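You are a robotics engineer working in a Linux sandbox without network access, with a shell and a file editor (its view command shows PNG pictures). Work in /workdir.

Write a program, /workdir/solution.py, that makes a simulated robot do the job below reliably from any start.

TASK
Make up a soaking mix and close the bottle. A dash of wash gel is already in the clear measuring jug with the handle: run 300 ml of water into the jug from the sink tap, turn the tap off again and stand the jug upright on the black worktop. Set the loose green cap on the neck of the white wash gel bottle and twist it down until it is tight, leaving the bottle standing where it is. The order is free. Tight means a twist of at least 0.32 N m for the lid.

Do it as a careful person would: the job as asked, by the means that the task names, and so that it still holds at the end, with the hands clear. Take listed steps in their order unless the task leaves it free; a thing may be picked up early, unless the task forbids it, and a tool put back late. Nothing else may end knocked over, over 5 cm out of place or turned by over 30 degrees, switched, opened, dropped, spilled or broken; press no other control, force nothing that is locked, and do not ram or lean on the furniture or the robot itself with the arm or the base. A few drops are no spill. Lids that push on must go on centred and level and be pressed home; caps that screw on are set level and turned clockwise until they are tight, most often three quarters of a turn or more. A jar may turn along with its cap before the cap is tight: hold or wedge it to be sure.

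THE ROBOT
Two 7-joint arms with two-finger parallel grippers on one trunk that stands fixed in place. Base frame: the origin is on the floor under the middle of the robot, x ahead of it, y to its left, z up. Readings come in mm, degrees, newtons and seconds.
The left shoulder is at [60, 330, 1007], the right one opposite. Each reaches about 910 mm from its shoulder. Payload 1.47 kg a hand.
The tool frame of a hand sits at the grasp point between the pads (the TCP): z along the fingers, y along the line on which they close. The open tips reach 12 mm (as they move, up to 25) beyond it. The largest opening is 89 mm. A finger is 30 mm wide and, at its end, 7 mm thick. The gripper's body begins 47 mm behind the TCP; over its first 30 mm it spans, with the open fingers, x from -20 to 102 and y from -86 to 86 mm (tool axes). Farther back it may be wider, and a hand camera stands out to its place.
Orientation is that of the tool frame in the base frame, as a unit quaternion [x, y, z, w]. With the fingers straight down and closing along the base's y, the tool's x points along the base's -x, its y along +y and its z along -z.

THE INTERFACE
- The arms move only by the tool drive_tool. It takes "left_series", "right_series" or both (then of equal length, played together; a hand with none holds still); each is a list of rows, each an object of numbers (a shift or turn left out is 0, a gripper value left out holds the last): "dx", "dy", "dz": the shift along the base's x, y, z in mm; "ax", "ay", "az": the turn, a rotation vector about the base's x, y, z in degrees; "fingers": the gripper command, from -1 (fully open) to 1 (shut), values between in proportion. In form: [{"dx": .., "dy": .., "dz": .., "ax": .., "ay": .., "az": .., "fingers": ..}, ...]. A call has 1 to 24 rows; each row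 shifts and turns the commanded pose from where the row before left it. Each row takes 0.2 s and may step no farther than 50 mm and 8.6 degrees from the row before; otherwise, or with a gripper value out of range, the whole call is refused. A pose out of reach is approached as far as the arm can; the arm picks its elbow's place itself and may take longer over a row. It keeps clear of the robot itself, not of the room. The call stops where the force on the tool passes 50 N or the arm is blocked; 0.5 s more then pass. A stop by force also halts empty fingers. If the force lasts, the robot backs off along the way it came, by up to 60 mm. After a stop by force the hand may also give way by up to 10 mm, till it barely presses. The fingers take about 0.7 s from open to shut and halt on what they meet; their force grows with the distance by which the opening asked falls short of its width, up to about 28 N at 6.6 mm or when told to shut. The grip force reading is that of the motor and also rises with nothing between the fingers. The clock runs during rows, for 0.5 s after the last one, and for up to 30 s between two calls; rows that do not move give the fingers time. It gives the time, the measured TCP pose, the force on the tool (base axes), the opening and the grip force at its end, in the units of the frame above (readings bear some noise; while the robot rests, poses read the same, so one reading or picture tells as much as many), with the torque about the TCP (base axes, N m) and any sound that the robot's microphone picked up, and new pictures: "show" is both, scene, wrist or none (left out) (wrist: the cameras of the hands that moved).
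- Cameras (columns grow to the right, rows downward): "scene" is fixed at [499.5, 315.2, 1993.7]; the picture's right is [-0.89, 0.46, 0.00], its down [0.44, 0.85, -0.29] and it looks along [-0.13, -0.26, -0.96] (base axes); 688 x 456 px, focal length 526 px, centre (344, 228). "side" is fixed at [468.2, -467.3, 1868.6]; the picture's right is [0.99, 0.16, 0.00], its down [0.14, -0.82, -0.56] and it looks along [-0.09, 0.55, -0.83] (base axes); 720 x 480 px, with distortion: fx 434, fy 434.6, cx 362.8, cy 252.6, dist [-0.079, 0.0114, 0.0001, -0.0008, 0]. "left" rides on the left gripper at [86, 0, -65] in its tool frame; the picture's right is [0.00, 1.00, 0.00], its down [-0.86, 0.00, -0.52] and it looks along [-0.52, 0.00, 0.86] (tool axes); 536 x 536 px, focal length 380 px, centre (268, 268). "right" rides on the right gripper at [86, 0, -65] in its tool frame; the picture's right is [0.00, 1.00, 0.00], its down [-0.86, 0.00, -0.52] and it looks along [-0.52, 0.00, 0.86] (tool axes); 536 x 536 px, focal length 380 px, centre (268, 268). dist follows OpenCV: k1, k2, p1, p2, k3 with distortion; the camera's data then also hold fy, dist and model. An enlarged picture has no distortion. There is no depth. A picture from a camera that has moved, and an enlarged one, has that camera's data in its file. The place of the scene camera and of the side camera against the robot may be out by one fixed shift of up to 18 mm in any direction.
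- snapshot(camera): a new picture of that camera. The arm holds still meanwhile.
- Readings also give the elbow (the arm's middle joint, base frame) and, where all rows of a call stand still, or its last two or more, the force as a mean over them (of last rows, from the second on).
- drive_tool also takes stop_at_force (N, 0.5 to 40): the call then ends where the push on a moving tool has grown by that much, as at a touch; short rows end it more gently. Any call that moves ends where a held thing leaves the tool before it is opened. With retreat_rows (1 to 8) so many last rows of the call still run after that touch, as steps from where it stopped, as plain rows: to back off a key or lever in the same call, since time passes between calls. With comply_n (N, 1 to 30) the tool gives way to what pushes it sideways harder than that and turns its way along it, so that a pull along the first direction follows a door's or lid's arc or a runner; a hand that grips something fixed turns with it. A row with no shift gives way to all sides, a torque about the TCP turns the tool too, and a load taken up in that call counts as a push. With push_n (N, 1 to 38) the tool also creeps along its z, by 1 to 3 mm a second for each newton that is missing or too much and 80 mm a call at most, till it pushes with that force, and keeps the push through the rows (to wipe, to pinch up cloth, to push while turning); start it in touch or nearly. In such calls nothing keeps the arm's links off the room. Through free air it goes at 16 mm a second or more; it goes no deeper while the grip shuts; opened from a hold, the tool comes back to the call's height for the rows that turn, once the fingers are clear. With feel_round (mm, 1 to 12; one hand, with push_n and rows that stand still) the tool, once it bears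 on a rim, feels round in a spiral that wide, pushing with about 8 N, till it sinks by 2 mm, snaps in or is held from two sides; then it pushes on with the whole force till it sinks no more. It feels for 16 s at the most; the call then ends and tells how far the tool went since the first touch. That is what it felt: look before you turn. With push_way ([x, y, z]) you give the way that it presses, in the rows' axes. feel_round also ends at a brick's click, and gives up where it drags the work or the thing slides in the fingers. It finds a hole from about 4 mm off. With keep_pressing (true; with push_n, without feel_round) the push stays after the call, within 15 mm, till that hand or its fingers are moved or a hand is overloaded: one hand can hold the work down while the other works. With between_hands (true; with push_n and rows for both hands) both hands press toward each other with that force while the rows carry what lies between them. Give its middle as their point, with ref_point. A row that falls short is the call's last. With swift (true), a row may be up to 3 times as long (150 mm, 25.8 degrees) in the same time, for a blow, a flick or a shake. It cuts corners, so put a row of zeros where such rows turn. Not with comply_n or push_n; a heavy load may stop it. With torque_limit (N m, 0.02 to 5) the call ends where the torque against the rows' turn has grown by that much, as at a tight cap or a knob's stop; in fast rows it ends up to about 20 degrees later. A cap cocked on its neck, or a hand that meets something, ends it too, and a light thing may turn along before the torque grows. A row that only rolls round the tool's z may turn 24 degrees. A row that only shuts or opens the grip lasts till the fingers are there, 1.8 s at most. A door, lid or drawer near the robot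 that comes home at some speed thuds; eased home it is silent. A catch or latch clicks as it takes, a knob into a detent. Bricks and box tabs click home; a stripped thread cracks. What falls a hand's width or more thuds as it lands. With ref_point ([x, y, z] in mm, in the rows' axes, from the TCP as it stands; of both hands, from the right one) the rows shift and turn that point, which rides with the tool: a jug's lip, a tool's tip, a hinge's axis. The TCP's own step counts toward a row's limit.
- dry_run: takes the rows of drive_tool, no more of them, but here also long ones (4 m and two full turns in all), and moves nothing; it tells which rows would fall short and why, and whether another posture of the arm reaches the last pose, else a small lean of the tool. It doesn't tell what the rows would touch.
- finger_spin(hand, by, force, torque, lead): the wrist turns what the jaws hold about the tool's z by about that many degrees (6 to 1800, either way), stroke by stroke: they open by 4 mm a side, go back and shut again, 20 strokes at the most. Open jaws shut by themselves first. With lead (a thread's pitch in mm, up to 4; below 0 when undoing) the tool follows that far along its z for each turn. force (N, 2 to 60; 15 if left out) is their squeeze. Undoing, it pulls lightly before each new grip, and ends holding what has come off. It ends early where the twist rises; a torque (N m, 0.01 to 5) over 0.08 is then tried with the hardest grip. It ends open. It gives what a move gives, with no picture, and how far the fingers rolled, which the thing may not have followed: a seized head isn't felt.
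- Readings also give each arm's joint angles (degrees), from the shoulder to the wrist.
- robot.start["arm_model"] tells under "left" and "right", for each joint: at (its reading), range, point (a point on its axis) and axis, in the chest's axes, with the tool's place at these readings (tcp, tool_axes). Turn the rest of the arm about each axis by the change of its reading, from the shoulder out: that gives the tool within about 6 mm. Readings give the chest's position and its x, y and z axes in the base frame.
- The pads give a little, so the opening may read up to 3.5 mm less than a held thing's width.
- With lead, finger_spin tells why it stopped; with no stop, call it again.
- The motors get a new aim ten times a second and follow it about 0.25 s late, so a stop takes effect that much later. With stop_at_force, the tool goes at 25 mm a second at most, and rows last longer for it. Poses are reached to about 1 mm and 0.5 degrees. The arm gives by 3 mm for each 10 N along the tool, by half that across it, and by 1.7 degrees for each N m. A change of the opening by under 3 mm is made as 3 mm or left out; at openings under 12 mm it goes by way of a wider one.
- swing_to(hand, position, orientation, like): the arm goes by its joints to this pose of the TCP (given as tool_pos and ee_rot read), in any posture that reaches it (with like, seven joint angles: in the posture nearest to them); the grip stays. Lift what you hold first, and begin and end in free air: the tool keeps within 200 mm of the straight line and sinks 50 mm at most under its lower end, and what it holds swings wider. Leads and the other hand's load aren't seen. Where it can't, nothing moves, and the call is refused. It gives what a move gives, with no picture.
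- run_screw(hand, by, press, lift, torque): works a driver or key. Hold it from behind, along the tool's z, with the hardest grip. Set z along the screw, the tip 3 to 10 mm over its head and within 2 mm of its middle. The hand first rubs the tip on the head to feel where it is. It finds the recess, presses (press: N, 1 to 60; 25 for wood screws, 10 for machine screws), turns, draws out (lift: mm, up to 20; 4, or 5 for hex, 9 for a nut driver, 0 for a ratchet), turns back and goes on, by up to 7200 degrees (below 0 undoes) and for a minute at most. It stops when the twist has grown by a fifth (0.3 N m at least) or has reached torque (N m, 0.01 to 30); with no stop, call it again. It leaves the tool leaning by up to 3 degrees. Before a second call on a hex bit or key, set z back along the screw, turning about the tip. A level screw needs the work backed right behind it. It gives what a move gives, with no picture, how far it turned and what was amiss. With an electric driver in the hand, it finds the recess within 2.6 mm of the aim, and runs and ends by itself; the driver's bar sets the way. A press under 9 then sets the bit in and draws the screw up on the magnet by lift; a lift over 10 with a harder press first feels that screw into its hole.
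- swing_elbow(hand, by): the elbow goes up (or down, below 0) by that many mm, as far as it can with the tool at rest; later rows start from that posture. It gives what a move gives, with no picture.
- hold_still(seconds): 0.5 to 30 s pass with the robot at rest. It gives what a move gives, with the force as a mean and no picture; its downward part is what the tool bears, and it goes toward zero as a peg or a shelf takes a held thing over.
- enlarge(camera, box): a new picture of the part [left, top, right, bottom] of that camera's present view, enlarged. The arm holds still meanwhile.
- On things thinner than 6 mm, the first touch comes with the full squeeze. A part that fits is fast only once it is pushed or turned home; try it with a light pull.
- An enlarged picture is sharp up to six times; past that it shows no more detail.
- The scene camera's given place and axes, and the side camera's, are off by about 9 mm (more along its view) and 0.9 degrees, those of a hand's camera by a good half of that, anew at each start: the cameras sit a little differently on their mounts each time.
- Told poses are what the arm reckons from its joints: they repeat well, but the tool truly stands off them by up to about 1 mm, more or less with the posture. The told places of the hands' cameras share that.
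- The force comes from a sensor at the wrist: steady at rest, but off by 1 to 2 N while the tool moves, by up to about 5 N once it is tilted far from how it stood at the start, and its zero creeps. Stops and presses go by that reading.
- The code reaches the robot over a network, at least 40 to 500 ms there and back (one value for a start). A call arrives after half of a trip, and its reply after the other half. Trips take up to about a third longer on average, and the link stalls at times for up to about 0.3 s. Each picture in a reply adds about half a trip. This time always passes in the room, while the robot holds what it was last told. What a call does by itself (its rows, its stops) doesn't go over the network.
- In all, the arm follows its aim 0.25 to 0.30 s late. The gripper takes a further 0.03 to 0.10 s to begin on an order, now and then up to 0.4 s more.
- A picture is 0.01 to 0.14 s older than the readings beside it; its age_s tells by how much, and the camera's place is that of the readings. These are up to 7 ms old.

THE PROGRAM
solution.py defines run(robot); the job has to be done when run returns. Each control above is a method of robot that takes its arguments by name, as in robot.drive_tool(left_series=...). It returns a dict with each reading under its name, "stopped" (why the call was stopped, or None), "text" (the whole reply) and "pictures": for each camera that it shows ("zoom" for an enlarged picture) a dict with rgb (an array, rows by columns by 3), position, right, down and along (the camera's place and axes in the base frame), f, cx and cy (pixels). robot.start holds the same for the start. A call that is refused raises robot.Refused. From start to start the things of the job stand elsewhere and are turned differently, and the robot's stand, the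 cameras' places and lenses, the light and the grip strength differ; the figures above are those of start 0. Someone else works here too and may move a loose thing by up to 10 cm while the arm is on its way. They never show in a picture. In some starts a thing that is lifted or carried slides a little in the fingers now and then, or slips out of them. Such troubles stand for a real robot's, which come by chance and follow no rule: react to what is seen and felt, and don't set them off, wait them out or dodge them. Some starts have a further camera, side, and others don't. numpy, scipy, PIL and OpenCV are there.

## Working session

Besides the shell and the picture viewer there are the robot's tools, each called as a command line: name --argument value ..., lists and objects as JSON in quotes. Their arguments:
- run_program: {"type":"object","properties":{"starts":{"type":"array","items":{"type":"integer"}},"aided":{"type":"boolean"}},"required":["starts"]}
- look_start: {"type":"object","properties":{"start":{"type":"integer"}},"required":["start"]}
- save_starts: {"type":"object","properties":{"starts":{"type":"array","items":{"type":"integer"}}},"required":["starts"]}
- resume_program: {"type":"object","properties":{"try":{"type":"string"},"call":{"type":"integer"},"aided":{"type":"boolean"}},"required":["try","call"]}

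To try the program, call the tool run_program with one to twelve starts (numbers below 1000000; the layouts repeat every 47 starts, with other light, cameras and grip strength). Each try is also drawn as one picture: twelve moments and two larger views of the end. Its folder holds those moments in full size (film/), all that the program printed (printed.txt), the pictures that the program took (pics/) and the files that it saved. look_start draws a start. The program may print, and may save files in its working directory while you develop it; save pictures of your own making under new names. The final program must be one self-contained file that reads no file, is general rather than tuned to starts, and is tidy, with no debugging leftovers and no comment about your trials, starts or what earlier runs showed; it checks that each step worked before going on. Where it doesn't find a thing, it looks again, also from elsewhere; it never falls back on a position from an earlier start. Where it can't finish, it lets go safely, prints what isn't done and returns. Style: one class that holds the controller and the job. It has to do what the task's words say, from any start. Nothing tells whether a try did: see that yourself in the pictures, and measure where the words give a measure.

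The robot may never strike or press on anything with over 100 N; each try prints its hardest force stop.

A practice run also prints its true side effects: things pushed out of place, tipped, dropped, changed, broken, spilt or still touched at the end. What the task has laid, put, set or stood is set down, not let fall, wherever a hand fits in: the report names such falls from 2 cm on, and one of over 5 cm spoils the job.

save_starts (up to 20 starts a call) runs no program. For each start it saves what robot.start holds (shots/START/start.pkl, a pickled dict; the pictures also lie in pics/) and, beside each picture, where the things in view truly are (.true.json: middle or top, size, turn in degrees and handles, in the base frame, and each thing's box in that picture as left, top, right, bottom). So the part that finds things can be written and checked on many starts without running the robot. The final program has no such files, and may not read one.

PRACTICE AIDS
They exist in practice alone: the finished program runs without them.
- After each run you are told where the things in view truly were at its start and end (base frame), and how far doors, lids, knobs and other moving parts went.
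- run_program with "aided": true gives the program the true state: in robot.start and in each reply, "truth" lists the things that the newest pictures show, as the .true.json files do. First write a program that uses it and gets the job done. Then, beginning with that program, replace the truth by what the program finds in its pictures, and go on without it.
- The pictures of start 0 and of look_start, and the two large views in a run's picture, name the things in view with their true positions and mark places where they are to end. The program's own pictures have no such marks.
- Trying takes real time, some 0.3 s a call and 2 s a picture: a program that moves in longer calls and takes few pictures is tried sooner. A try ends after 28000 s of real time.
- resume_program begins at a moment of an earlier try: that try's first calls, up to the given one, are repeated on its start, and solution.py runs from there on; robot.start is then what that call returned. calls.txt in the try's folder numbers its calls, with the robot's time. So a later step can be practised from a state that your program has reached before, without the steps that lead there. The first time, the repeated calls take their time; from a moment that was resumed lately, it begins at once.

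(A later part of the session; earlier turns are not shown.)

```bash
cd /workdir && cat src/f_cap.py src/z_run.py
```

```text
    # ---- Setting the cap on

    @staticmethod
    def cap_grip(foot, facing, tilt):
        """The pose that holds a cap whose underside is centred at `foot`, the fingers ending just short of that."""
        axes, inset = leaning(facing, tilt), min(tilt / 3, 8.0)
        rise = 2.5 + (16 - inset) * np.sin(np.radians(tilt))
        return foot + rise * UP - axes @ (-inset, 0, tip_depth(2 * CAP_RADIUS)), axes

    def neck(self, depth=0.0):
        return placed((0, 0, NECK_TOP - depth), self.places[BOTTLE])

    def over_neck(self, facing, tilt):
        """The pose from which the left camera sees the bottle's neck past a held cap."""
        return self.cap_grip(self.neck() + 32 * UP - 50 * heading(facing), facing, tilt)

    def plan_neck(self, posture, tilts, strokes):
        """The facing and tilt in which the left hand gets to the neck, and the stroke that it can turn there."""
        outward, fingers = azimuth(self.neck() - self.shoulder(LEFT)), hand_balls(CAP_RELEASE)
        for tilt, stroke, aside in itertools.product(tilts, strokes, (0, 40, -40, 80, -80)):
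            facing = outward + aside + stroke / 2
            first, last = (self.cap_grip(self.neck(CAP_OVERLAP), f, tilt) for f in (facing, facing - stroke))
            there = self.route(LEFT, posture, self.over_neck(facing, tilt), fingers)[1]
            for pose in (shifted(first, 40 * UP), first, last, shifted(last, 40 * UP)):
                there = self.straight(LEFT, there, pose, fingers, [BOTTLE])
            if there:
                return facing, tilt, stroke
        return None

    def plan_cap(self):
        """The facing and tilt of a grip on the loose cap that also serves on the neck, and the facing there."""
        foot, fingers = placed((0, 0, WORKTOP), self.places[CAP]), hand_balls(CAP_APPROACH)
        outward = azimuth(foot - self.shoulder(LEFT))
        tilts = [tilt for tilt in CAP_TILTS if self.plan_neck(self.posture(LEFT), [tilt], [0])]
        for least_room, tilt, aside in itertools.product((20, 8), tilts, sorted(range(-165, 181, 15), key=abs)):
            grip = self.cap_grip(foot, outward + aside, tilt)
            if self.clearance(LEFT, self.body(LEFT, grip, None, fingers), [CAP, WORKTOP]) < least_room:
                continue
            above = self.route(LEFT, self.posture(LEFT), backed(grip, 60), fingers)[1]
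            at_neck = self.straight(LEFT, above, grip, fingers, [CAP, WORKTOP]) and self.plan_neck(above, [tilt], [0])
            if at_neck:
                return outward + aside, tilt, at_neck[0]
        raise RuntimeError("no grip on the cap takes it to the bottle")

    def take_cap(self, facing, tilt):
        self.set_fingers(LEFT, CAP_APPROACH)
        self.travel(LEFT, backed(self.cap_grip(placed((0, 0, WORKTOP), self.places[CAP]), facing, tilt), 60))
        self.confirm(CAP)
        self.take_up(CAP, self.cap_grip(placed((0, 0, WORKTOP), self.places[CAP]), facing, tilt), *CAP_WIDTHS)
        self.move(LEFT, backed(self.pose(LEFT), 60))
        self.check_held()

    def turn_cap_over(self, tilt):
        """Passes the held cap to the right hand, which faces the left one and so stands it down the other way up."""
        giving, taking = (swivelled(self.cap_grip(HANDOVER - UP * CAP_HEIGHT / 2, roll, lean), HANDOVER, (way, 0, 0))
                          for roll, lean, way in zip(HANDOVER_ROLLS, (tilt, 0), (-90, 90)))
        self.set_fingers(RIGHT, CAP_APPROACH)
        self.travel(RIGHT, backed(taking, 90))
        self.travel(LEFT, giving)
        self.settle(LEFT, giving, 1.0)
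        self.reach_for(RIGHT, taking, CAP)
        self.grasp(RIGHT, CAP, *CAP_WIDTHS)
        self.held, self.carrier = (CAP, np.zeros(3), self.cap_grip(WORKTOP * UP, 0, 0)), RIGHT
        del self.ways_out[RIGHT]
        self.note_way_out(LEFT, CAP_APPROACH, (0, 90, 0))
        self.withdraw(LEFT)
        self.park(LEFT)
        self.clear_hands()

    def feel_for_neck(self, on_rim, facing):
        """Lowers the cap again and again, each time where the neck most likely is, for as long as it meets the rim at
        the level that is expected. Returns how far below that level it last touched."""
        grid = np.mgrid[-4:4.1:0.25, -4:4.1:0.25].reshape(2, -1).T
        offsets, chances = grid @ heading(facing + np.array([0, 90])), np.exp(-grid ** 2 @ (0.25, 0.5))
        for _ in range(12):
            aim = shifted(on_rim, offsets[chances.argmax()])
            self.settle(LEFT, shifted(aim, 4 * UP), 0.6)
            self.move(LEFT, shifted(aim, -(CAP_OVERLAP + 8) * UP), 1.1, stop_at_force=2.0)
            touch = self.pose(LEFT)[0] - on_rim[0]
            if abs(touch[2]) > 2:
                break
            chances *= 1 - 0.9 * np.exp(-np.sum((offsets - touch)[:, :2] ** 2, 1) / 1.3)
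            self.move(LEFT, shifted(self.pose(LEFT), 4 * UP))
        return -touch[2]

    def set_cap_on(self):
        """Takes the loose cap, sets it over the neck and lets go. A touch at an odd level tells that the cap slid in the
        fingers; if it meets the rim wherever it is lowered, it is upside down."""
        taking, tilt, facing = self.plan_cap()
        self.take_cap(taking, tilt)
        sag = 0.0
        for _ in range(5):
            self.travel(LEFT, self.over_neck(facing, tilt))
            foot, axes = self.cap_in_hand(self.confirm(BOTTLE), sag), leaning(facing, tilt)
            on_rim = self.neck() - axes @ foot, axes
            way = glide(self.pose(LEFT), shifted(on_rim, 20 * UP), step=15.0)
            if self.follow(LEFT, way + [shifted(on_rim, z * UP) for z in (15, 11, 8, 6, 4, 4)], stop_at_force=3.0):
                sunk = on_rim[0][2] - self.pose(LEFT)[0][2]
            else:
                sunk = self.feel_for_neck(on_rim, facing)
            self.check_held()
            if abs(sunk - CAP_OVERLAP) < 3:
                self.held, self.cap_is_on, self.cap_turn = None, True, 0.0
                self.note_way_out(LEFT, CAP_RELEASE, 40 * UP)
                self.withdraw(LEFT)
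                return
            self.move(LEFT, shifted(on_rim, 28 * UP), 5.0)
            if abs(sunk) <= 2:
                self.turn_cap_over(tilt)
            if not 2 < abs(sunk) < CAP_OVERLAP:
                break
            sag -= sunk
        raise RuntimeError("the cap did not go over the neck")

    # ---- Screwing the cap down

    def plan_strokes(self):
        plan = self.plan_neck(self.posture(LEFT), CAP_TILTS, (100, 70, 45))
        if plan is None:
            raise RuntimeError("the left hand cannot turn at the bottle's neck")
        return plan

    def bottle_grip(self, facing, tilt, short):
        return self.neck(NECK_TOP - BOTTLE_SHOULDER + 18) - short * heading(facing), leaning(facing, tilt)

    def hold_bottle(self):
        """Takes the standing bottle by its body with the right hand. Returns False if it is out of reach, or if the arm
        was stopped on its way there before."""
        outward, fingers, grips = azimuth(self.neck() - self.shoulder(RIGHT)), hand_balls(OPEN), []
        for aside, tilt, short in itertools.product(range(-90, 91, 6), (90, 84), (3, 11)):
            grip = self.bottle_grip(outward + aside, tilt, short)
            bodies = [self.body(RIGHT, backed(grip, back), None, fingers) for back in (0, 35, 70)]
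            room = self.clearance(RIGHT, np.concatenate(bodies), [BOTTLE])
            if room > 12 and np.linalg.norm(grip[0] - self.shoulder(RIGHT)) < 910:
                grips.append((abs(aside) / 10 + (90 - tilt + short) / 2 - min(room, 30), outward + aside, tilt, short))
        parked = looking(*PARKING[RIGHT])
        for _, *choice in sorted(grips)[:40 if self.may_hold_bottle else 0]:
            grip = self.bottle_grip(*choice)
            there = self.route(RIGHT, self.posture(RIGHT), backed(grip, 70), fingers)[1]
            if self.straight(RIGHT, there, grip, fingers, [BOTTLE]) and self.route(RIGHT, there, parked, fingers)[0]:
                self.set_fingers(RIGHT, OPEN)
                self.may_hold_bottle = False
                self.travel(RIGHT, backed(grip, 70))
                self.may_hold_bottle = True
                self.confirm(BOTTLE)
                self.reach_for(RIGHT, self.bottle_grip(*choice), BOTTLE)
                self.set_fingers(RIGHT, 2 * BOTTLE_RADIUS + 6)
                self.grasp(RIGHT, BOTTLE, 2 * BOTTLE_RADIUS - 6, 2 * BOTTLE_RADIUS + 6)
                return True
        return False

    def grip_cap(self, facing, tilt):
        """Takes the fingers round the cap on the neck to this facing, and grips it."""
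        self.set_fingers(LEFT, CAP_RELEASE)
        self.swivel(LEFT, self.neck(), UP * wrap(facing - azimuth(self.pose(LEFT)[1][:, 0])), 8.0)
        self.settle(LEFT, self.cap_grip(self.neck(CAP_OVERLAP + 1), facing, tilt), 1.0)
        self.grasp(LEFT, CAP, *CAP_WIDTHS)

    def wrench(self):
        """The force on the left tool, and the torque that resists its clockwise turn about the bottle's axis. After a
        rest, the torque is rid of the noise that the force reading adds to it."""
        force = self.reading(LEFT, "wrist_force")
        mean = np.array(self.state.get("left_mean force", force))
        place, axes = self.pose(LEFT)
        shares = np.cross(place - self.neck(), mean) + np.cross(axes @ SENSOR_PLACE, mean - force)
        return mean, (self.reading(LEFT, "wrist_torque") + shares / 1000)[2]

    def run_cap_down(self, facing, tilt, stroke, push, limit, total):
        """Turns the cap clockwise under a push, stroke by stroke, till it has made the total turn or the torque stops
        it twice in one place. Returns whether it was stopped."""
        left, was_stopped = 0.0, False
        while self.cap_turn < total - 10:
            if left < 15:
                self.grip_cap(facing, tilt)
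                left = min(stroke, total - self.cap_turn)
            start = azimuth(self.pose(LEFT)[1][:, 0])
            self.drive(LEFT, [self.row(-UP * push * GIVE / 2)] * 2)
            stopped = self.swivel(LEFT, self.neck(), -UP * left, 4.5, torque_limit=limit)
            step = wrap(start - azimuth(self.pose(LEFT)[1][:, 0]))
            if stopped and was_stopped and step < 14:
                return True
            if not stopped:
                self.drive(LEFT, [self.row(UP * push * GIVE)])
            self.cap_turn, left, was_stopped = self.cap_turn + step, left - step, stopped
        return False

    def tighten_gripped(self, facing, tilt, stroke):
        """Screws down the cap of the held bottle, at last in small steps. Returns the twist that it took."""
        if not self.run_cap_down(facing, tilt, stroke, 4.0, 0.12, self.cap_turn + 540):
            raise RuntimeError("the cap does not meet its seat")
        self.grip_cap(facing, tilt)
        self.rest()
        slack = twist = self.wrench()[1]
        for _ in range(12):
            self.swivel(LEFT, self.neck(), -UP * 3.5, 4.0)
            self.rest()
            twist = self.wrench()[1]
            if twist - slack > 1.4 * TIGHT:
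                break
        self.set_fingers(LEFT, CAP_RELEASE)
        self.rest()
        return twist - self.wrench()[1]

    def palm_pose(self, facing, tilt):
        """The pose that has the palm's edge just over the middle of the cap."""
        axes = leaning(facing, tilt)
        return self.neck(NECK_TOP - CAPPED_TOP - 5) - axes @ PALM_EDGE, axes

    def plan_palm(self):
        """The facing and tilt from which the open hand can turn with its palm's edge on the cap, and its stroke."""
        outward, fingers = azimuth(self.neck() - self.shoulder(LEFT)), hand_balls(OPEN)
        for tilt, stroke, aside in itertools.product((12, 22, 32, 42), (84, 49), (0, 30, -30, 60, -60)):
            facing = outward + aside + stroke / 2
            first, last = self.palm_pose(facing, tilt), self.palm_pose(facing - stroke, tilt)
            there = self.route(LEFT, self.posture(LEFT), backed(first, 75), fingers)[1]
            for pose in (first, last, backed(last, 75)):
                there = self.straight(LEFT, there, pose, fingers, [BOTTLE])
            if there:
                return facing, tilt, stroke
        raise RuntimeError("the palm does not get onto the cap")

    def palm_stroke(self, stroke):
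        """Presses the palm straight down on the cap and turns it in steps. Where the arm gives too far to keep up the
        whole push at rest, each step dips to it. The worktop's hold grows with the push, and so does the twist that a
        slipping bottle passes on to the cap. Returns that twist, or 0 if the cap has not been on its seat for long."""
        self.rest()
        force, _ = bias, slack = self.wrench()
        aim, twists = self.pose(LEFT)[0][2], []
        for _ in range(60):
            push, given = force - bias, self.pose(LEFT)[0][2] - aim
            deeper = min((PALM_PUSH - push[2]) * GIVE * 0.85, MOST_GIVE - given, 12)
            rows = [self.row(np.r_[push[:2] * 0.2, -deeper] / 2)] * 2
            turning = deeper < 2 and push[2] > PALM_PUSH / 2 and np.hypot(*push[:2]) < 3
            if turning:
                dip = UP * max(given * (PALM_PUSH / push[2] - 1) - deeper, 0) / 2
                rows += [self.row(-dip)] * 2 + [self.row(rotation=-2 * UP)] * 3 + [self.row(dip, -0.5 * UP)] * 2
            stopped = self.drive(LEFT, rows, ref_point=(self.pose(LEFT)[1] @ PALM_EDGE).tolist())
            force, torque = self.wrench()
            aim, stroke = self.pose(LEFT)[0][2] if stopped else aim - deeper, stroke - 7 * turning
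            if turning and not stopped and (twists or torque - slack > TIGHT / 2):
                twists.append((torque - slack) * max(PALM_PUSH / (force - bias)[2], 1))
            if stroke <= 0 or len(twists) > 5 or len(twists) > 2 and min(twists[-2:]) > TIGHT:
                break
        self.drive(LEFT, [self.row(UP * (self.pose(LEFT)[0][2] - aim) / 4)] * 4)
        return np.mean(twists[-2:]) if len(twists) > 2 else 0.0

    def tighten_pressed(self, facing, tilt, stroke):
        """Screws down the cap of a bottle that the worktop holds under the hand's push. Returns the twist it took."""
        self.run_cap_down(facing, tilt, stroke, 12.0, 0.09, FREE_TURN)
        for _ in range(6):
            self.withdraw(LEFT)
            self.set_fingers(LEFT, OPEN)
            facing, tilt, stroke = self.plan_palm()
            self.travel(LEFT, backed(self.palm_pose(facing, tilt), 75))
            self.confirm(BOTTLE)
            self.reach_for(LEFT, self.palm_pose(facing, tilt), BOTTLE)
            twist = self.palm_stroke(stroke)
            if twist:
                return twist
        raise RuntimeError("the cap does not meet its seat")

    def close_bottle(self):
        """Sets the cap on and screws it tight, with the bottle in the right hand where that reaches it."""
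        self.survey(BOTTLE, CAP)
        self.set_down()
        if not self.cap_is_on:
            self.set_cap_on()
        self.set_fingers(LEFT, CAP_RELEASE)
        facing, tilt, stroke = self.plan_strokes()
        self.travel(LEFT, self.over_neck(facing, tilt))
        self.confirm(BOTTLE)
        bottle_is_held = self.hold_bottle()
        if bottle_is_held:
            facing, tilt, stroke = self.plan_strokes()
            self.travel(LEFT, self.over_neck(facing, tilt))
            self.confirm(BOTTLE)
        grip = self.cap_grip(self.neck(CAP_OVERLAP + 1), facing, tilt)
        self.move(LEFT, shifted(grip, 40 * UP))
        self.reach_for(LEFT, grip, CAP)
        twist = (self.tighten_gripped if bottle_is_held else self.tighten_pressed)(facing, tilt, stroke)
        self.withdraw(LEFT)
        self.withdraw(RIGHT)
        self.confirm(BOTTLE)
        first_time, self.tightness = not self.tightness, max(self.tightness, twist)
        if self.tightness < TIGHT and (first_time or bottle_is_held):
            raise RuntimeError(f"the cap took a twist of only {twist:.2f} N m")

    # ---- The job

    def attempt(self, step, attempts=ATTEMPTS):
        """Runs a step till it works, freeing the hands after each failure. Returns whether it worked."""
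        for _ in range(attempts):
            try:
                step()
                return True
            except (RuntimeError, self.robot.Refused) as trouble:
                print(f"{step.__name__}: {trouble}")
                if self.gap(self.carrier) < 2:
                    self.held = None
                self.withdraw(RIGHT)
                self.withdraw(LEFT)
        return False

    def park(self, hand):
        self.travel(hand, looking(*PARKING[hand]))

    def clear_hands(self):
        self.set_down()
        self.park(self.carrier)
        self.park(RIGHT if self.carrier == LEFT else LEFT)

    def run(self):
        undone = ["the water", "the cap"]
        if self.attempt(self.find_sink):
            for part, step in zip(undone.copy(), (self.fill_jug, self.close_bottle)):
                if self.attempt(step):
                    undone.remove(part)
                self.attempt(self.clear_hands, 2)
        print(f"Water in the jug: {self.water:.0f} ml. Twist on the cap: {self.tightness:.2f} N m.")
        if not self.tap_is_shut:
            undone.append("shutting the tap")
        if 0 < self.tightness < TIGHT:
            undone.append("the full twist")
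        if undone:
            print("Not done:", ", ".join(undone))


def run(robot):
    SoakingMix(robot).run()
```

```bash
cd /workdir && cat src/d_see.py src/e_jug.py
```

```text
    # ---- Looking

    def picture(self, hand):
        """A picture from the resting hand's camera, with the tool's pose."""
        self.rest()
        return self.robot.snapshot(camera=hand)["pictures"][hand], self.pose(hand)

    def view(self, hand, picture, pose):
        eye, axes = self.mounts[hand]
        return dict(picture, **develop(picture["rgb"]), eye=pose[0] + pose[1] @ eye, axes=pose[1] @ axes)

    def calibrate(self, hand, pictures):
        """Finds how a camera sits on its hand from the outline of the open fingers in the mean of its pictures."""
        picture, (place, tool) = pictures[-1]
        eye = (np.array(picture["position"]) - place) @ tool
        axes = tool.T @ np.array([picture[axis] for axis in ("right", "down", "along")]).T
        view = dict(picture, **develop(np.mean([p["rgb"] for p, _ in pictures], 0)), eye=eye, axes=axes)
        outline = segments(np.r_[FINGER_EDGES[:, ::-1], FINGER_EDGES * (1, -1, 1)] - eye, 1.0)
        (origin, rotation), share = align(view, [(outline, "grey", less_inside)], (eye, np.eye(3)),
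                                          (5, 5, 5, 0.6, 0.6, 0.6), (45, 30, 15, 6, 3, 3))
        if share < 0.45:
            raise RuntimeError(f"the {hand} camera does not show the fingers")
        self.mounts[hand] = eye + rotation.T @ (eye - origin), rotation.T @ axes

    def look_round(self, hand, viewpoints):
        """The views from these viewpoints. The first round of a hand also calibrates its camera."""
        pictures = []
        if hand not in self.mounts:
            self.set_fingers(hand, OPEN)
            pictures.append(self.picture(hand))
        for viewpoint in viewpoints:
            self.travel(hand, looking(*viewpoint), DETOURS[1:] + DETOURS[:1])
            pictures.append(self.picture(hand))
        if hand not in self.mounts:
            self.calibrate(hand, pictures)
        return [self.view(hand, *picture) for picture in pictures[-len(viewpoints):]]

    def find_sink(self):
        """Finds the sink unit, and with it the tap, from two views that agree."""
        found = []
        for viewpoints in SINK_VIEWS:
            found += [locate(view, TAP) for view in self.look_round(RIGHT, viewpoints)]
            for a, b in itertools.combinations([place for place, share in found if share > 0.3], 2):
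                if np.linalg.norm(a - b) < 10:
                    self.places[TAP] = (a + b) / 2
                    return
        raise RuntimeError("the sink is not to be seen")

    def survey(self, *needed):
        """Finds the loose things on the worktop anew, and whether the cap is on the bottle."""
        sightings = {name: [] for name in (JUG, CUP, CAP, BOTTLE, CAPPED)}
        for viewpoints in WORKTOP_VIEWS:
            for view, name in itertools.product(self.look_round(LEFT, viewpoints), sightings):
                place, share = locate(view, name)
                if share > 0.6:
                    sightings[name].append((share, place, view))
            best = {name: max(seen, key=lambda sighting: sighting[0], default=(0, None))
                    for name, seen in sightings.items()}
            self.cap_is_on = best[CAPPED][0] > best[BOTTLE][0] and not self.held
            if self.cap_is_on:
                best[BOTTLE] = best[CAPPED]
            standing = {JUG, CUP, BOTTLE} if self.cap_is_on or self.held else {JUG, CUP, BOTTLE, CAP}
            places = {name: best[name][1] for name in standing if best[name][0]}
            missing = standing - set(places)
            if not missing:
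                break
        if JUG in places:
            places[JUG][2] = handle_azimuth([view for _, _, view in sightings[JUG]], places[JUG])
        self.places = {TAP: self.places[TAP], **places}
        for name in missing.intersection(needed):
            raise RuntimeError(f"the {name} is not to be seen")

    def confirm(self, name, within=12.0):
        """Measures a thing's place from close by with the left camera. Returns the view."""
        view, known = self.view(LEFT, *self.picture(LEFT)), self.places[name]
        place, share = locate(view, CAPPED if name == BOTTLE and self.cap_is_on else name, known)
        if share < 0.4 or np.linalg.norm(place[:2] - known[:2]) > within:
            raise RuntimeError(f"the {name} is no longer where it was seen")
        self.places[name] = np.r_[place[:2], known[2]]
        return view

    def held_pose(self, height):
        """The pose of the held thing's own point at this height, if it still sits in the fingers as it was taken."""
        _, place, grip = self.held
        tcp, axes = self.pose(LEFT)
        rotation = axes @ grip[1].T
        return tcp + rotation @ (placed((0, 0, height), place) - grip[0]), rotation @ turn(UP * azimuth(grip[1][:, 0]))

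    def jug_slide(self):
        """How far the rim of the held jug is seen to have moved in the fingers."""
        self.check_held()
        view, expected = self.view(LEFT, *self.picture(LEFT)), self.held_pose(JUG_TOP - 1)
        marks = [(circle(JUG_RADIUS + 1, 0, 96), "grey", bright_line)]
        (centre, _), share = align(view, marks, expected, (2, 1, 5, 1, 2, 0), (40, 25, 12, 6))
        return np.linalg.norm(centre - expected[0]) if share > 0.08 else np.inf

    def surface_rise(self, view, level):
        """How far above this level the surface in the held jug is seen; 0 if it does not show."""
        centre, radius = self.held_pose(level)[0], surface_radius(level)
        marks = [(circle(radius, 0, 120), "red", less_inside)]
        (seen, _), share = align(view, marks, (centre, np.eye(3)), (5, 5, 15, 0, 0, 0), (20, 10, 4, 3))
        ray_slope = radius / (view["eye"][2] - seen[2])
        return (seen[2] - centre[2]) * ray_slope / (ray_slope + JUG_SLOPE) if share > 0.45 else 0.0

    def cap_in_hand(self, view, sag):
        """The centre of the held cap's underside in the tool frame; `sag` is how far it was felt to have sunk."""
        foot, axes = shifted(self.held_pose(WORKTOP), -sag * UP)
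        outline = marks_of(CAP, (view["eye"] - foot) @ axes + UP * WORKTOP)[0][0] - np.r_[UP * WORKTOP, 0, 0, 0]
        marks = [(outline[np.abs(outline[:, 1]) < 16.5], "green", more_inside)]
        (seen, _), share = align(view, marks, (foot, axes), (3, 1, 0.5, 0, 1, 0), (25, 12, 5, 3))
        if share < 0.3 or np.linalg.norm(seen - foot) > 6:
            raise RuntimeError("the cap has moved in the fingers")
        return (seen - self.pose(LEFT)[0]) @ self.pose(LEFT)[1]

    # ---- Taking up and setting down

    def take_up(self, name, grip, narrowest, widest):
        self.reach_for(LEFT, grip, name)
        self.grasp(LEFT, name, narrowest, widest)
        self.held, self.carrier = (name, self.places.pop(name), self.pose(LEFT)), LEFT
        del self.ways_out[LEFT]

    def check_held(self):
        if self.gap(self.carrier) < 2:
            raise RuntimeError(f"the {self.held[0]} has slipped from the fingers")

    @staticmethod
    def carried(place, grip, goal, twist):
        """The pose in which a hand that took a thing from `place` by `grip` has it turned, and its frame at `goal`."""
        origin = pose_of(place)[0]
        return shifted(swivelled(grip, origin, UP * twist), goal - origin)

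    def plan_stand(self, release):
        """A free place for the held thing, for the jug off the ways to the bottle, and the pose that stands it there."""
        (name, place, grip), hand, stands = self.held, self.carrier, []
        others = [self.places[other][:2] for other in (JUG, BOTTLE, CAP, CUP) if other in self.places]
        if name == JUG and BOTTLE in self.places:
            for start in (self.shoulder(RIGHT), self.places.get(CAP, self.places[BOTTLE])):
                others += list(np.linspace(start[:2], self.places[BOTTLE][:2], 12))
        for spot in placed(STANDS[hand], self.places[TAP]):
            room = min([np.linalg.norm(spot[:2] - other) for other in others], default=np.inf)
            stands.append((np.linalg.norm((spot - self.pose(hand)[0])[:2]) / 10 - min(room, 170), tuple(spot)))
        for (_, spot), aside in itertools.product(sorted(stands)[:60], (0, -40, 40)):
            twist = azimuth(spot - self.shoulder(hand)) + aside - azimuth(grip[1][:, 0])
            down = self.carried(place, grip, np.array(spot), twist)
            above = self.route(hand, self.posture(hand), shifted(down, CARRY_HEIGHT * UP), self.loaded(hand))[1]
            there = self.straight(hand, above, down, self.loaded(hand), [WORKTOP])
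            if self.straight(hand, there, shifted(down, 65 * UP), hand_balls(release), [WORKTOP]):
                return np.r_[spot[:2], place[2] + twist], down
        raise RuntimeError(f"there is no free place for the {name}")

    def set_down(self):
        """Stands what is carried, if anything, on a free part of the worktop."""
        if not self.held:
            return
        name, hand, release = self.held[0], self.carrier, self.gap(self.carrier) + 22
        place, down = self.plan_stand(release)
        self.travel(hand, shifted(down, CARRY_HEIGHT * UP))
        if not self.move(hand, shifted(down, -14 * UP), 2.0, stop_at_force=3.0):
            raise RuntimeError(f"the {name} was not felt to meet the worktop")
        self.check_held()
        self.places[name], self.held = place, None
        self.note_way_out(hand, release, 65 * UP)
        self.withdraw(hand)

    # ---- The water

    def at_sink(self, point):
        return placed(point, self.places[TAP])

    def rim_grip(self, side, facing, tilt):
        """The pose that pinches the jug's rim at the azimuth `side`, square to its sloping wall."""
        rim = placed((0, 0, JUG_TOP - 10), self.places[JUG]) + heading(side) * (JUG_RADIUS - 3)
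        return rim - heading(facing) * 2, turn(heading(side + 90) * np.degrees(JUG_SLOPE)) @ leaning(facing, tilt)

    def under_spout(self, place, grip, side, facing, twist):
        """The poses that hold the jug, turned by `twist`, in front of the spout and under it."""
        goal = np.r_[self.at_sink(SPOUT)[:2], CARRY_HEIGHT] - 14 * heading(facing + twist) + 5 * heading(side + twist)
        under = self.carried(place, grip, goal, twist)
        return shifted(under, -110 * heading(facing + twist)), under

    def plan_jug(self):
        """Side, facing and tilt of a grip on the jug, and the turn with which it can be held under the spout."""
        place, fingers, grips = self.places[JUG], hand_balls(33), []
        to_spout = azimuth(self.at_sink(SPOUT) - self.shoulder(LEFT))
        for facing, way, tilt in itertools.product(to_spout + np.arange(-180, 180, 12), (-90, 90), (40, 50)):
            grip = self.rim_grip(facing + way, facing, tilt)
            room = self.clearance(LEFT, self.body(LEFT, grip, None, fingers), [JUG])
            if room > 10:
                cost = abs(facing - to_spout) / 10 + (way > 0) * 8 + (tilt - 40) / 2 - min(room, 30)
                grips.append((cost, facing + way, facing, tilt))
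        for _, side, facing, tilt in sorted(grips):
            grip = self.rim_grip(side, facing, tilt)
            _, above = self.route(LEFT, self.posture(LEFT), shifted(grip, 65 * UP), fingers)
            lifted = self.straight(LEFT, self.straight(LEFT, above, grip, fingers, [JUG]),
                                   shifted(grip, CARRY_HEIGHT * UP), fingers, [JUG])
            loaded = np.r_[hand_balls(9), jug_balls(place, grip)]
            for twist in to_spout - facing + np.array([0, -15, 15, -30]):
                before, under = self.under_spout(place, grip, side, facing, twist)
                del self.places[JUG]
                there = self.straight(LEFT, self.route(LEFT, lifted, before, loaded)[1], under, loaded)
                self.places[JUG] = place
                if there:
                    return side, facing, tilt, twist
        raise RuntimeError("no grip on the jug takes it to the spout")

    def lever_grip(self):
        """The pose of the right hand with one finger above the shut lever and one below it."""
        return self.at_sink(LEVER_GRIP), turn(UP * self.places[TAP][2]) @ LEVER_GRIP_AXES

    def work_lever(self, lifts):
        """Turns the gripped lever about its pivot by these angles, a row for each."""
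        grip, axis = self.pose(RIGHT), heading(self.places[TAP][2] + 90)
        stopped = self.drive(RIGHT, [self.row(rotation=axis * lift) for lift in lifts],
                             ref_point=(self.at_sink(LEVER_PIVOT) - grip[0]).tolist())
        if stopped:
            self.move(RIGHT, grip)
            raise RuntimeError(f"the lever was stopped: {stopped}")

    def gauge(self, zeroing=False):
        """Finds the amount of still water roughly by the weight that the left hand bears, and exactly by the level that
        its camera sees. Zeroing sets both measures to the amount that is known. Returns the gain."""
        view, before = self.view(LEFT, *self.picture(LEFT)), self.water
        self.check_held()
        weight = -self.reading(LEFT, "mean force")[2] / WATER_WEIGHT
        if zeroing:
            self.level_bias = self.surface_rise(view, level_of(self.water))
        else:
            level = level_of(weight - self.tare)
            self.water = water_at(level + self.surface_rise(view, level + self.level_bias))
        self.tare = weight - self.water
        return self.water - before

    def water_is_done(self):
        return self.tap_is_shut and self.water > WATER - WATER_TOLERANCE

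    def run_water(self):
        """Fills the jug dose by dose. One call opens and shuts the tap, so that its time is exact, and each dose tells
        the flow for the next. At the end the jug must gain no more with the hand off the lever."""
        self.gauge(zeroing=True)
        self.grasp(RIGHT, "lever", 24, 46)
        self.tap_is_shut = False
        self.work_lever([-LEVER_PRESS])
        lift, flow = LEVER_PRESS + LEVER_LIFT, 2 * LEVER_LIFT
        while self.water < WATER - WATER_TOLERANCE / 2 and lift < 25:
            wait = int(np.clip((WATER - self.water) / flow / ROW_TIME - 1.2, 0, 18))
            self.work_lever([lift / 3] * 3 + [0] * wait + [-lift / 3] * 3)
            self.rest(FOAM_TIME)
            gain = self.gauge()
            if wait > 8 or gain < 2:
                flow = max(gain, 0) / (wait + 1.5) / ROW_TIME
            if flow < 8:
                lift, flow = lift + 2, flow + 8
        self.withdraw(RIGHT)
        self.rest(FOAM_TIME)
        self.tap_is_shut = self.gauge() < 3
        if not self.water_is_done():
            raise RuntimeError("too little water gets into the jug" if self.tap_is_shut else "the tap still runs")

    def fill_jug(self):
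        """Holds the jug under the spout with the left hand while the right one works the tap, then stands it down."""
        self.set_down()
        self.survey(JUG)
        if self.water_is_done():
            return
        self.set_fingers(RIGHT, 62)
        self.travel(RIGHT, backed(self.lever_grip(), 70))
        self.reach_for(RIGHT, self.lever_grip(), "lever")
        side, facing, tilt, twist = self.plan_jug()
        self.set_fingers(LEFT, 33)
        self.travel(LEFT, shifted(self.rim_grip(side, facing, tilt), 65 * UP))
        self.confirm(JUG)
        self.take_up(JUG, self.rim_grip(side, facing, tilt), 3, 16)
        before, under = self.under_spout(*self.held[1:], side, facing, twist)
        self.move(LEFT, shifted(self.pose(LEFT), CARRY_HEIGHT * UP))
        self.check_jug_held()
        self.travel(LEFT, before)
        self.check_jug_held()
        try:
            self.move(LEFT, under)
            self.run_water()
        finally:
            self.withdraw(RIGHT)
            self.move(LEFT, before)
        self.set_down()
        self.confirm(JUG, 35.0)

    def check_jug_held(self):
        if self.jug_slide() > 7:
            raise RuntimeError("the jug has moved in the fingers")
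```

```bash
cd /workdir && cat src/b_see.py; cat dev/fake.py; cat dev/log.py; cat dev/lg.sh; nproc
```

```text
# ---- Seeing. An outline is an array of points with their tangents, running anticlockwise as the camera sees it.
# A mark is an outline with the layer of the picture that shows it, and how it shows there.

def circle(radius, height, n=48):
    angles = np.arange(n) * 360 / n
    return np.c_[heading(angles) * radius + UP * height, heading(angles + 90)]


def segments(ends, spacing):
    parts = []
    for start, end in np.array(ends, float):
        points = np.linspace(start, end, int(np.linalg.norm(end - start) / spacing) + 2)
        parts.append(np.c_[points, np.broadcast_to(unit(end - start), points.shape)])
    return np.concatenate(parts)


def rectangle(front, back, right, left, height, corner):
    """The straight parts of a level rectangle with round corners."""
    corners = np.array([(front, right, height), (back, right, height), (back, left, height), (front, left, height)])
    sides = zip(corners, np.roll(corners, -1, 0))
    return segments([(a + corner * unit(b - a), b - corner * unit(b - a)) for a, b in sides], 30)


def moved(outline, pose):
    return np.c_[outline[:, :3] @ pose[1].T + pose[0], outline[:, 3:] @ pose[1].T]


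def bright_line(inside, middle, outside):
    return middle - np.maximum(inside, outside)


def more_inside(inside, _, outside):
    return inside - outside


def less_inside(inside, _, outside):
    return outside - inside


def develop(rgb):
    """The layers of a picture: its brightness, red part and greenness, and the level of light they are judged by."""
    rgb = cv2.GaussianBlur(np.float32(rgb), (0, 0), 0.6)
    grey = rgb.mean(2)
    red, green, blue = np.moveaxis(rgb / np.median((rgb + 1) / (grey[..., None] + 1), (0, 1)), 2, 0)
    return dict(grey=grey, red=red, green=green - (red + blue) / 2, level=cv2.GaussianBlur(grey, (0, 0), 3) + 15)


def sample(view, layer, points):
    """A layer's values where a two-dimensional array of points appears in the view; NaN outside the picture."""
    x, y, depth = np.moveaxis(np.float32((points - view["eye"]) @ view["axes"]), -1, 0)
    scale = np.where(depth > 1, view["f"] / np.maximum(depth, 1), np.float32(1e4))
    return cv2.remap(view[layer], x * scale + (view["cx"] - 0.5), y * scale + (view["cy"] - 0.5), cv2.INTER_LINEAR,
                     borderMode=cv2.BORDER_CONSTANT, borderValue=np.nan)


def find_edges(view, outline, layer, shows, reach):
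    """For each point of an outline: the way across it, the size of a pixel there, and how many pixels off and how
    clear (0 to 1) the best edge within reach is."""
    points, tangents = outline[:, :3], outline[:, 3:]
    rays = points - view["eye"]
    across, pixel = unit(np.cross(rays, tangents)), rays @ view["axes"][:, 2] / view["f"]
    width = int(6 + 5 / pixel.mean()) if shows is bright_line else 5
    offsets = np.arange(-4 * reach - width, 4 * reach + width + 1) / 4
    grid = points[:, None] + np.einsum("n,m,nk->nmk", pixel, offsets, across)
    along = (tangents * pixel[:, None])[:, None]
    profiles = np.mean([sample(view, layer, grid + k * along) for k in (-1.5, 0, 1.5)], 0)
    response = np.nan_to_num(shows(profiles[:, :-2 * width], profiles[:, width:-width], profiles[:, 2 * width:]))
    level = np.nan_to_num(sample(view, "level", points[:, None])[:, 0], nan=np.inf)
    best = response.argmax(1)
    clear = np.tanh(np.maximum(response.max(1), 0) / level * 6) * (best > 0) * (best < 8 * reach)
    return across, pixel, offsets[width:-width][best], clear


def align(view, marks, pose, freedom, reaches):
    """Fits marks, given in a frame at `pose`, to the view. The frame may shift along and turn about its own axes by
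    about `freedom`. Returns its pose and the share of the marks that is seen there."""
    spread, change, fitted = np.r_[freedom, 0.7], np.zeros(7), pose
    for reach in reaches:
        rows, misses, clears = [], [], []
        for outline, layer, shows in marks:
            across, pixel, miss, clear = find_edges(view, moved(outline, fitted), layer, shows, reach)
            across = across @ fitted[1] / pixel[:, None]
            rows.append(np.c_[across, np.radians(np.cross(outline[:, :3], across)), np.ones(len(pixel))])
            misses.append(miss)
            clears.append(clear)
        rows, clears = np.concatenate(rows), np.concatenate(clears)
        misses = np.concatenate(misses) + rows[:, :6] @ change[:6]
        for tolerance in np.geomspace(reach, 0.3 + reach / 8, 6):
            weights = clears / (1 + ((misses - rows @ change) / tolerance) ** 2) ** 2
            weighted = (rows * spread).T * weights / (0.3 + tolerance)
            change = spread * np.linalg.solve(weighted @ (rows * spread) + np.eye(7), weighted @ misses)
        fitted = pose[0] + pose[1] @ change[:3], pose[1] @ turn(change[3:6])
    return fitted, np.mean(clears * (np.abs(misses - rows @ change) < 1.5))


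def marks_of(name, eye=None):
    """How a thing shows from above, in its own frame. Given the eye's place there, only the most exact marks."""
    if name == TAP:
        return [(rectangle(*BASIN, SINK_TOP, 45), "grey", less_inside),
                (rectangle(*SINK, SINK_TOP, 20), "grey", more_inside)]
    if name == JUG:
        return [(circle(JUG_RADIUS + 1, JUG_TOP - 1), "grey", bright_line)]
    if name == CUP:
        return [(circle(CUP_RADIUS, CUP_TOP - 1), "grey", bright_line)]
    if name == BOTTLE:
        mouth = circle(MOUTH_RADIUS, NECK_TOP), "grey", less_inside
        if eye is None:
            return [mouth, (circle(COLLAR_RADIUS, COLLAR_TOP), "green", bright_line)]
        return [mouth, (circle(NECK_RADIUS, NECK_TOP), "grey", bright_line)]
    top = WORKTOP + CAP_HEIGHT if name == CAP else CAPPED_TOP
    outline = circle(CAP_RADIUS - 0.5, top)
    if eye is not None:
        outline[np.sum((eye - outline[:, :3])[:, :2] * outline[:, :2], 1) > 0, 2] -= CAP_HEIGHT - 0.5
    return [(outline, "green", more_inside)]


def search(view, marks, centre, reach, step):
    """The place within reach of a centre where these level marks show best, and how well (0 to 1)."""
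    size, scores = 2 * int(reach / step) + 1, []
    for outline, layer, shows in marks:
        outline = outline[::max(len(outline) // 24, 1)]
        outward = np.cross(outline[:, 3:], UP)[:, :2] * 2.2
        cells = np.rint([outline[:, :2] / step + k * outward for k in (-1, 0, 1)]).astype(int)
        margin = np.abs(cells).max()
        line = (np.arange(size + 2 * margin) - size // 2 - margin) * step
        grid = np.stack(np.broadcast_arrays(centre[0] + line[:, None], centre[1] + line, outline[0, 2]), -1)
        plan, gain = sample(view, layer, grid), 5 / sample(view, "level", grid)
        score = np.zeros((size, size), np.float32)
        for three in np.moveaxis(cells + margin, 1, 0):
            windows = [np.s_[i:i + size, j:j + size] for i, j in three]
            score += np.fmin(np.fmax(shows(*(plan[w] for w in windows)) * gain[windows[1]], 0), 1)
        scores.append(score / len(outline))
    score = cv2.GaussianBlur(np.prod(scores, 0) ** (1 / len(scores)), (3, 3), 0.6)
    best = np.unravel_index(score.argmax(), score.shape)
    return centre[:2] + (np.array(best) - size // 2) * step, float(score[best])


def locate(view, name, near=None):
    """The place of a standing thing in this view, anywhere or near a place, and the share of it that is seen."""
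    marks, along = marks_of(name), view["axes"][:, 2]
    drop = view["eye"][2] - marks[0][0][0, 2]
    centre, reach = (view["eye"] - along * drop / along[2], 0.75 * drop) if near is None else (near, 40)
    spot, score = search(view, marks, centre, reach, max(drop / 230, 0.8))
    spot = np.r_[spot, 0.0]
    (spot, axes), share = align(view, marks_of(name, view["eye"] - spot), pose_of(spot),
                                (4, 4, 0, 0, 0, 2 * (name == TAP)), (8, 5, 3))
    return np.r_[spot[:2], azimuth(axes[:, 0])], min(share, 2.5 * score)


def handle_azimuth(views, place):
    """The side of the jug on which its handle shows as a bright bar."""
    angles, score = np.arange(0, 360, 2.0), 0.0
    bar = segments([rod[:2] for rod in JUG_HANDLE], 7)[1:]
    outlines = np.array([moved(bar, pose_of((*place[:2], angle))) for angle in angles])
    for view in views:
        points = outlines[..., :3]
        across = unit(np.cross(points - view["eye"], outlines[..., 3:])) * 11
        response = bright_line(*(sample(view, "grey", points + k * across) for k in (-1, 0, 1)))
        score += np.nansum(np.tanh(2 * response / sample(view, "level", points)), 1)
    return angles[np.argmax(score + np.roll(score, 1) + np.roll(score, -1))]
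import time,os,sys,pickle,glob,io,contextlib
exec(''.join(open(f).read() for f in sorted(glob.glob('/workdir/src/[a-z]_*.py'))))
class R:
    class Refused(Exception): pass
class Fake(SoakingMix):
    def __init__(s,true,start):
        r=R();r.start=pickle.load(open(f'/workdir/shots/{start}/start.pkl','rb'));r.start.pop('pictures');r.start['stopped']=None
        super().__init__(r);s.true=true;s.notes=[];s.on=False;s.dist=0;s.minroom=99
    def rest(s,*a): pass
    def drive(s,hand,rows,ref_point=None,**o):
        (p,a),q=s.posture(hand);ref=np.zeros(3) if ref_point is None else np.array(ref_point)@a
        for r in rows:
            if 'fingers' in r: s.state[hand+'_finger_gap']=(1-r['fingers'])*OPEN/2;continue
            assert np.linalg.norm([r['dx'],r['dy'],r['dz']])<50 and np.linalg.norm([r['ax'],r['ay'],r['az']])<8.6,r
            c=p+a@ref+[r['dx'],r['dy'],r['dz']];a=turn([r['ax'],r['ay'],r['az']])@a;p1=c-a@ref
            if s.held and s.held[0]==JUG and hand==LEFT: s.dist+=np.linalg.norm(p1-p)
            p=p1;q1=s.inverse(hand,(p,a),q,LEAST_BEND)
            if q1 is None: s.notes.append('IK!'+sys._getframe(2).f_code.co_name+'/'+sys._getframe(3).f_code.co_name)
            else: q=q1
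        s.state.update({hand+'_tool_pos':p,hand+'_ee_rot':Rotation.from_matrix(a).as_quat(),hand+'_joint angles':q})
        return 'touch' if o.get('stop_at_force')==3.0 and sys._getframe(3).f_code.co_name=='set_down' else None
    def find_sink(s):
        for v in SINK_VIEWS[0]: s.travel(RIGHT,looking(*v),DETOURS[1:]+DETOURS[:1])
        s.places[TAP]=s.true[TAP].copy()
    def survey(s,*n):
        for v in WORKTOP_VIEWS[0]: s.travel(LEFT,looking(*v),DETOURS[1:]+DETOURS[:1])
        if len(s.places)==1: s.places={k:v.copy() for k,v in s.true.items()}
    def confirm(s,*a): pass
    def jug_slide(s): return 0
    def cap_in_hand(s,v,sag): return (s.held_pose(WORKTOP)[0]-s.pose(LEFT)[0])@s.pose(LEFT)[1]
    def grasp(s,hand,w,a,b): s.state[hand+'_finger_gap']=(a+b)/2
    def run_water(s): s.water=300
    def turn_cap_over(s,t):
        super().turn_cap_over(t);s.notes.append('flipped')
    def feel_for_neck(s,on,f):
        if os.environ.get('FLIP') and not hasattr(s,'flipped'):
            s.flipped=1;s.move(LEFT,on);return 0
        s.move(LEFT,shifted(on,-CAP_OVERLAP*UP));return CAP_OVERLAP
    def run_cap_down(s,facing,tilt,stroke,*a):
        s.grip_cap(facing,tilt);s.swivel(LEFT,s.neck(),-UP*stroke,4.5);s.notes.append(f'turn t{tilt} s{stroke}');return True
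    def wrench(s): return np.zeros(3),0
    def tighten_gripped(s,*a):
        super().tighten_gripped(*a);s.notes.append('held');return .5
    def palm_stroke(s,stroke):
        s.swivel(LEFT,s.neck(),-UP*stroke,4.5);s.notes.append(f'palm t{np.degrees(np.arccos(-s.pose(LEFT)[1][2,2])):.0f} s{stroke} R{np.linalg.norm(s.neck(86)-s.shoulder(RIGHT)):.0f}');return .5
    def plan_cap(s):
        r=super().plan_cap();s.notes.append(f'cap t{r[1]}');return r
    def plan_jug(s):
        r=super().plan_jug();s.notes.append(f'jug t{r[2]}');return r
    def attempt(s,step,attempts=2): return super().attempt(step,2)
def layout(seed):
    g=np.random.default_rng(seed)
    tap=np.array([g.choice([740,790,840]),g.choice([-276,-226,-176]),0.])
    while True:
        t={TAP:tap,CAP:tap+(-220,576,0),JUG:tap+(g.uniform(-400,-10),g.uniform(245,450),g.uniform(-180,180)),
           BOTTLE:tap+(g.uniform(-410,-60),g.uniform(275,710),0),CUP:tap+(g.uniform(-250,80),g.uniform(300,560),0)}
        d=lambda a,b:np.linalg.norm((t[a]-t[b])[:2])
        h=t[JUG][:2]+heading(t[JUG][2])[:2]*85
        if d(JUG,BOTTLE)>125 and d(JUG,CAP)>110 and d(JUG,CUP)>115 and d(BOTTLE,CAP)>80 and d(CUP,CAP)>80 and d(CUP,BOTTLE)>95 and all(np.linalg.norm(h-t[k][:2])>60 for k in(BOTTLE,CAP,CUP)): return t
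if os.environ.get('FLIP'): HANDOVER,HANDOVER_ROLLS=eval(os.environ['FLIP']);HANDOVER=np.array(HANDOVER,float)
def one(seed):
    t=layout(seed);s=Fake(t,seed%20);b=io.StringIO();t0=time.process_time()
    with contextlib.redirect_stdout(b): s.run()
    msg=[l for l in b.getvalue().splitlines() if not l.startswith('Water') and 'over the neck' not in l]
    return seed,{k[:3]:np.rint(v).astype(int).tolist()[:2+(k==JUG)] for k,v in t.items()},list(dict.fromkeys(s.notes)),list(dict.fromkeys(msg)),round(s.dist),round(time.process_time()-t0,1)
if __name__=='__main__':
    from multiprocessing import Pool
    with Pool(2) as p: res=p.map(one,range(int(sys.argv[1]),int(sys.argv[2])),1)
    pickle.dump(res,open('/tmp/fake.pkl','wb'))
    import collections,re
    print(collections.Counter(re.sub(r' R\d+','',n) for r in res for n in r[2]).most_common())
    print('dist',np.percentile([r[4] for r in res],[10,50,90,100]),'cpu',np.percentile([r[5] for r in res],[50,90,100]))
    for r in res:
        if r[3] or any('IK' in n for n in r[2]): print(*r)


import json,time
class Logged(SoakingMix):
    def __init__(s,robot):
        super().__init__(robot);s.log=open('log.txt','w');s.pics=[];s.truth=[]
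    def say(s,*a):
        print(*a,file=s.log,flush=True)
    def drive(s,hand,rows,**o):
        r=super().drive(hand,rows,**o);st=s.state
        s.say(f"{st['time']:6.1f} {hand[0]} n={len(rows)}",{k:v for k,v in o.items() if k not in('ref_point','push_way')} or '',rows[0] if 'fingers' in rows[0] else '',st[hand+'_tool_pos'],'F',st[hand+'_wrist_force'],'T',st[hand+'_wrist_torque'],'g',st[hand+'_finger_gap'],st[hand+'_grasp_force'],'q',np.round(st[hand+'_joint angles']).astype(int).tolist(),st.get('sound') or '',('STOP '+r) if r else '')
        return r
    def settle(s,hand,pose,w):
        super().settle(hand,pose,w);s.say('   settled',np.round(s.pose(hand)[0]-pose[0],2))
    def wrench(s):
        r=super().wrench();s.say('   wrench %.3f'%r[1],r[0]);return r
    def gauge(s,*a,**k):
        t=s.tare;r=super().gauge(*a,**k);s.say('   gauge %.1f gain %.1f'%(s.water,r),'tare %.1f bias %.1f'%(s.tare,s.level_bias),s.state.get('sound') or '');return r
    def picture(s,hand):
        s.rest();r=s.robot.snapshot(camera=hand);s.truth=r.get('truth') or []
        s.pics.append(dict(tag='',hand=hand,pos=s.state[hand+'_tool_pos'],rot=s.state[hand+'_ee_rot'],gap=s.gap(hand),truth=s.truth,time=s.state['time']))
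        json.dump(s.pics,open('log.json','w'))
        s.say('   PIC',len(s.pics)-1,[(t['name'][:12],t['centre'],t.get('yaw',t.get('now')),t.get('tilt')) for t in s.truth if any(n in t['name'] for n in ('lid','bottle','jug','tap'))])
        return r['pictures'][hand],s.pose(hand)
_lg=[]
def _spy(f,n):
    def g(*a,**k):
        r=f(*a,**k)
        if n=='locate':
            if r[1]>0.35 or len(a)>2: _lg[0].say('     locate',a[1],np.round(r[0],1),'%.2f'%r[1])
        elif not _lg[1:]: _lg[0].say('     align',np.round(r[0][0]-a[2][0],1),'%.2f'%r[1])
        return r
    return g
_locate,_align=locate,align
def locate(*a):
    _lg.append(1)
    try: return _spy(_locate,'locate')(*a)
    finally: _lg.pop()
align=_spy(_align,'align')
for _n in 'find_sink survey plan_jug plan_cap plan_stand plan_palm hold_bottle run_water set_down set_cap_on run_cap_down tighten_gripped tighten_pressed palm_stroke feel_for_neck plan_strokes take_cap turn_cap_over jug_slide cap_in_hand fill_jug close_bottle clear_hands'.split():
    def _w(f,n):
        def g(s,*a,**k):
            s.say('>>',n);t0=time.process_time()
            try: r=f(s,*a,**k)
            except Exception as e:
                s.say('!!',n,repr(e));raise
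            s.say('<<',n,{k:np.round(v,1).tolist() for k,v in s.places.items()} if n in('survey','find_sink') else str(r).replace('\n','')[:90],'cpu %.1f'%(time.process_time()-t0),'water %.1f'%s.water);return r
        g.__name__=n
        return g
    if hasattr(SoakingMix,_n): setattr(Logged,_n,_w(getattr(SoakingMix,_n),_n))
def run(robot):
    j=Logged(robot);_lg.append(j);j.run()
#!/bin/bash
# lg.sh run from-pattern nlines
awk -v p="$2" 'f||$0~p{f=1;print}' /workdir/runs/$1/log.txt | grep -v "${4:-^zzzz}" | sed -e 's/ q \[[^]]*\]//' -e "s/{'\([a-z]\)[a-z_]*': \(-\?[0-9]*\.[0-9]\{1,2\}\)[0-9]*}/\1\2/g" -e 's/, /,/g' -e 's/stopped in row//' -e 's/(left hand)://' -e 's/  */ /g' -e 's/np.float64//g' | cut -c1-170 | head -${3:-100}
2
```

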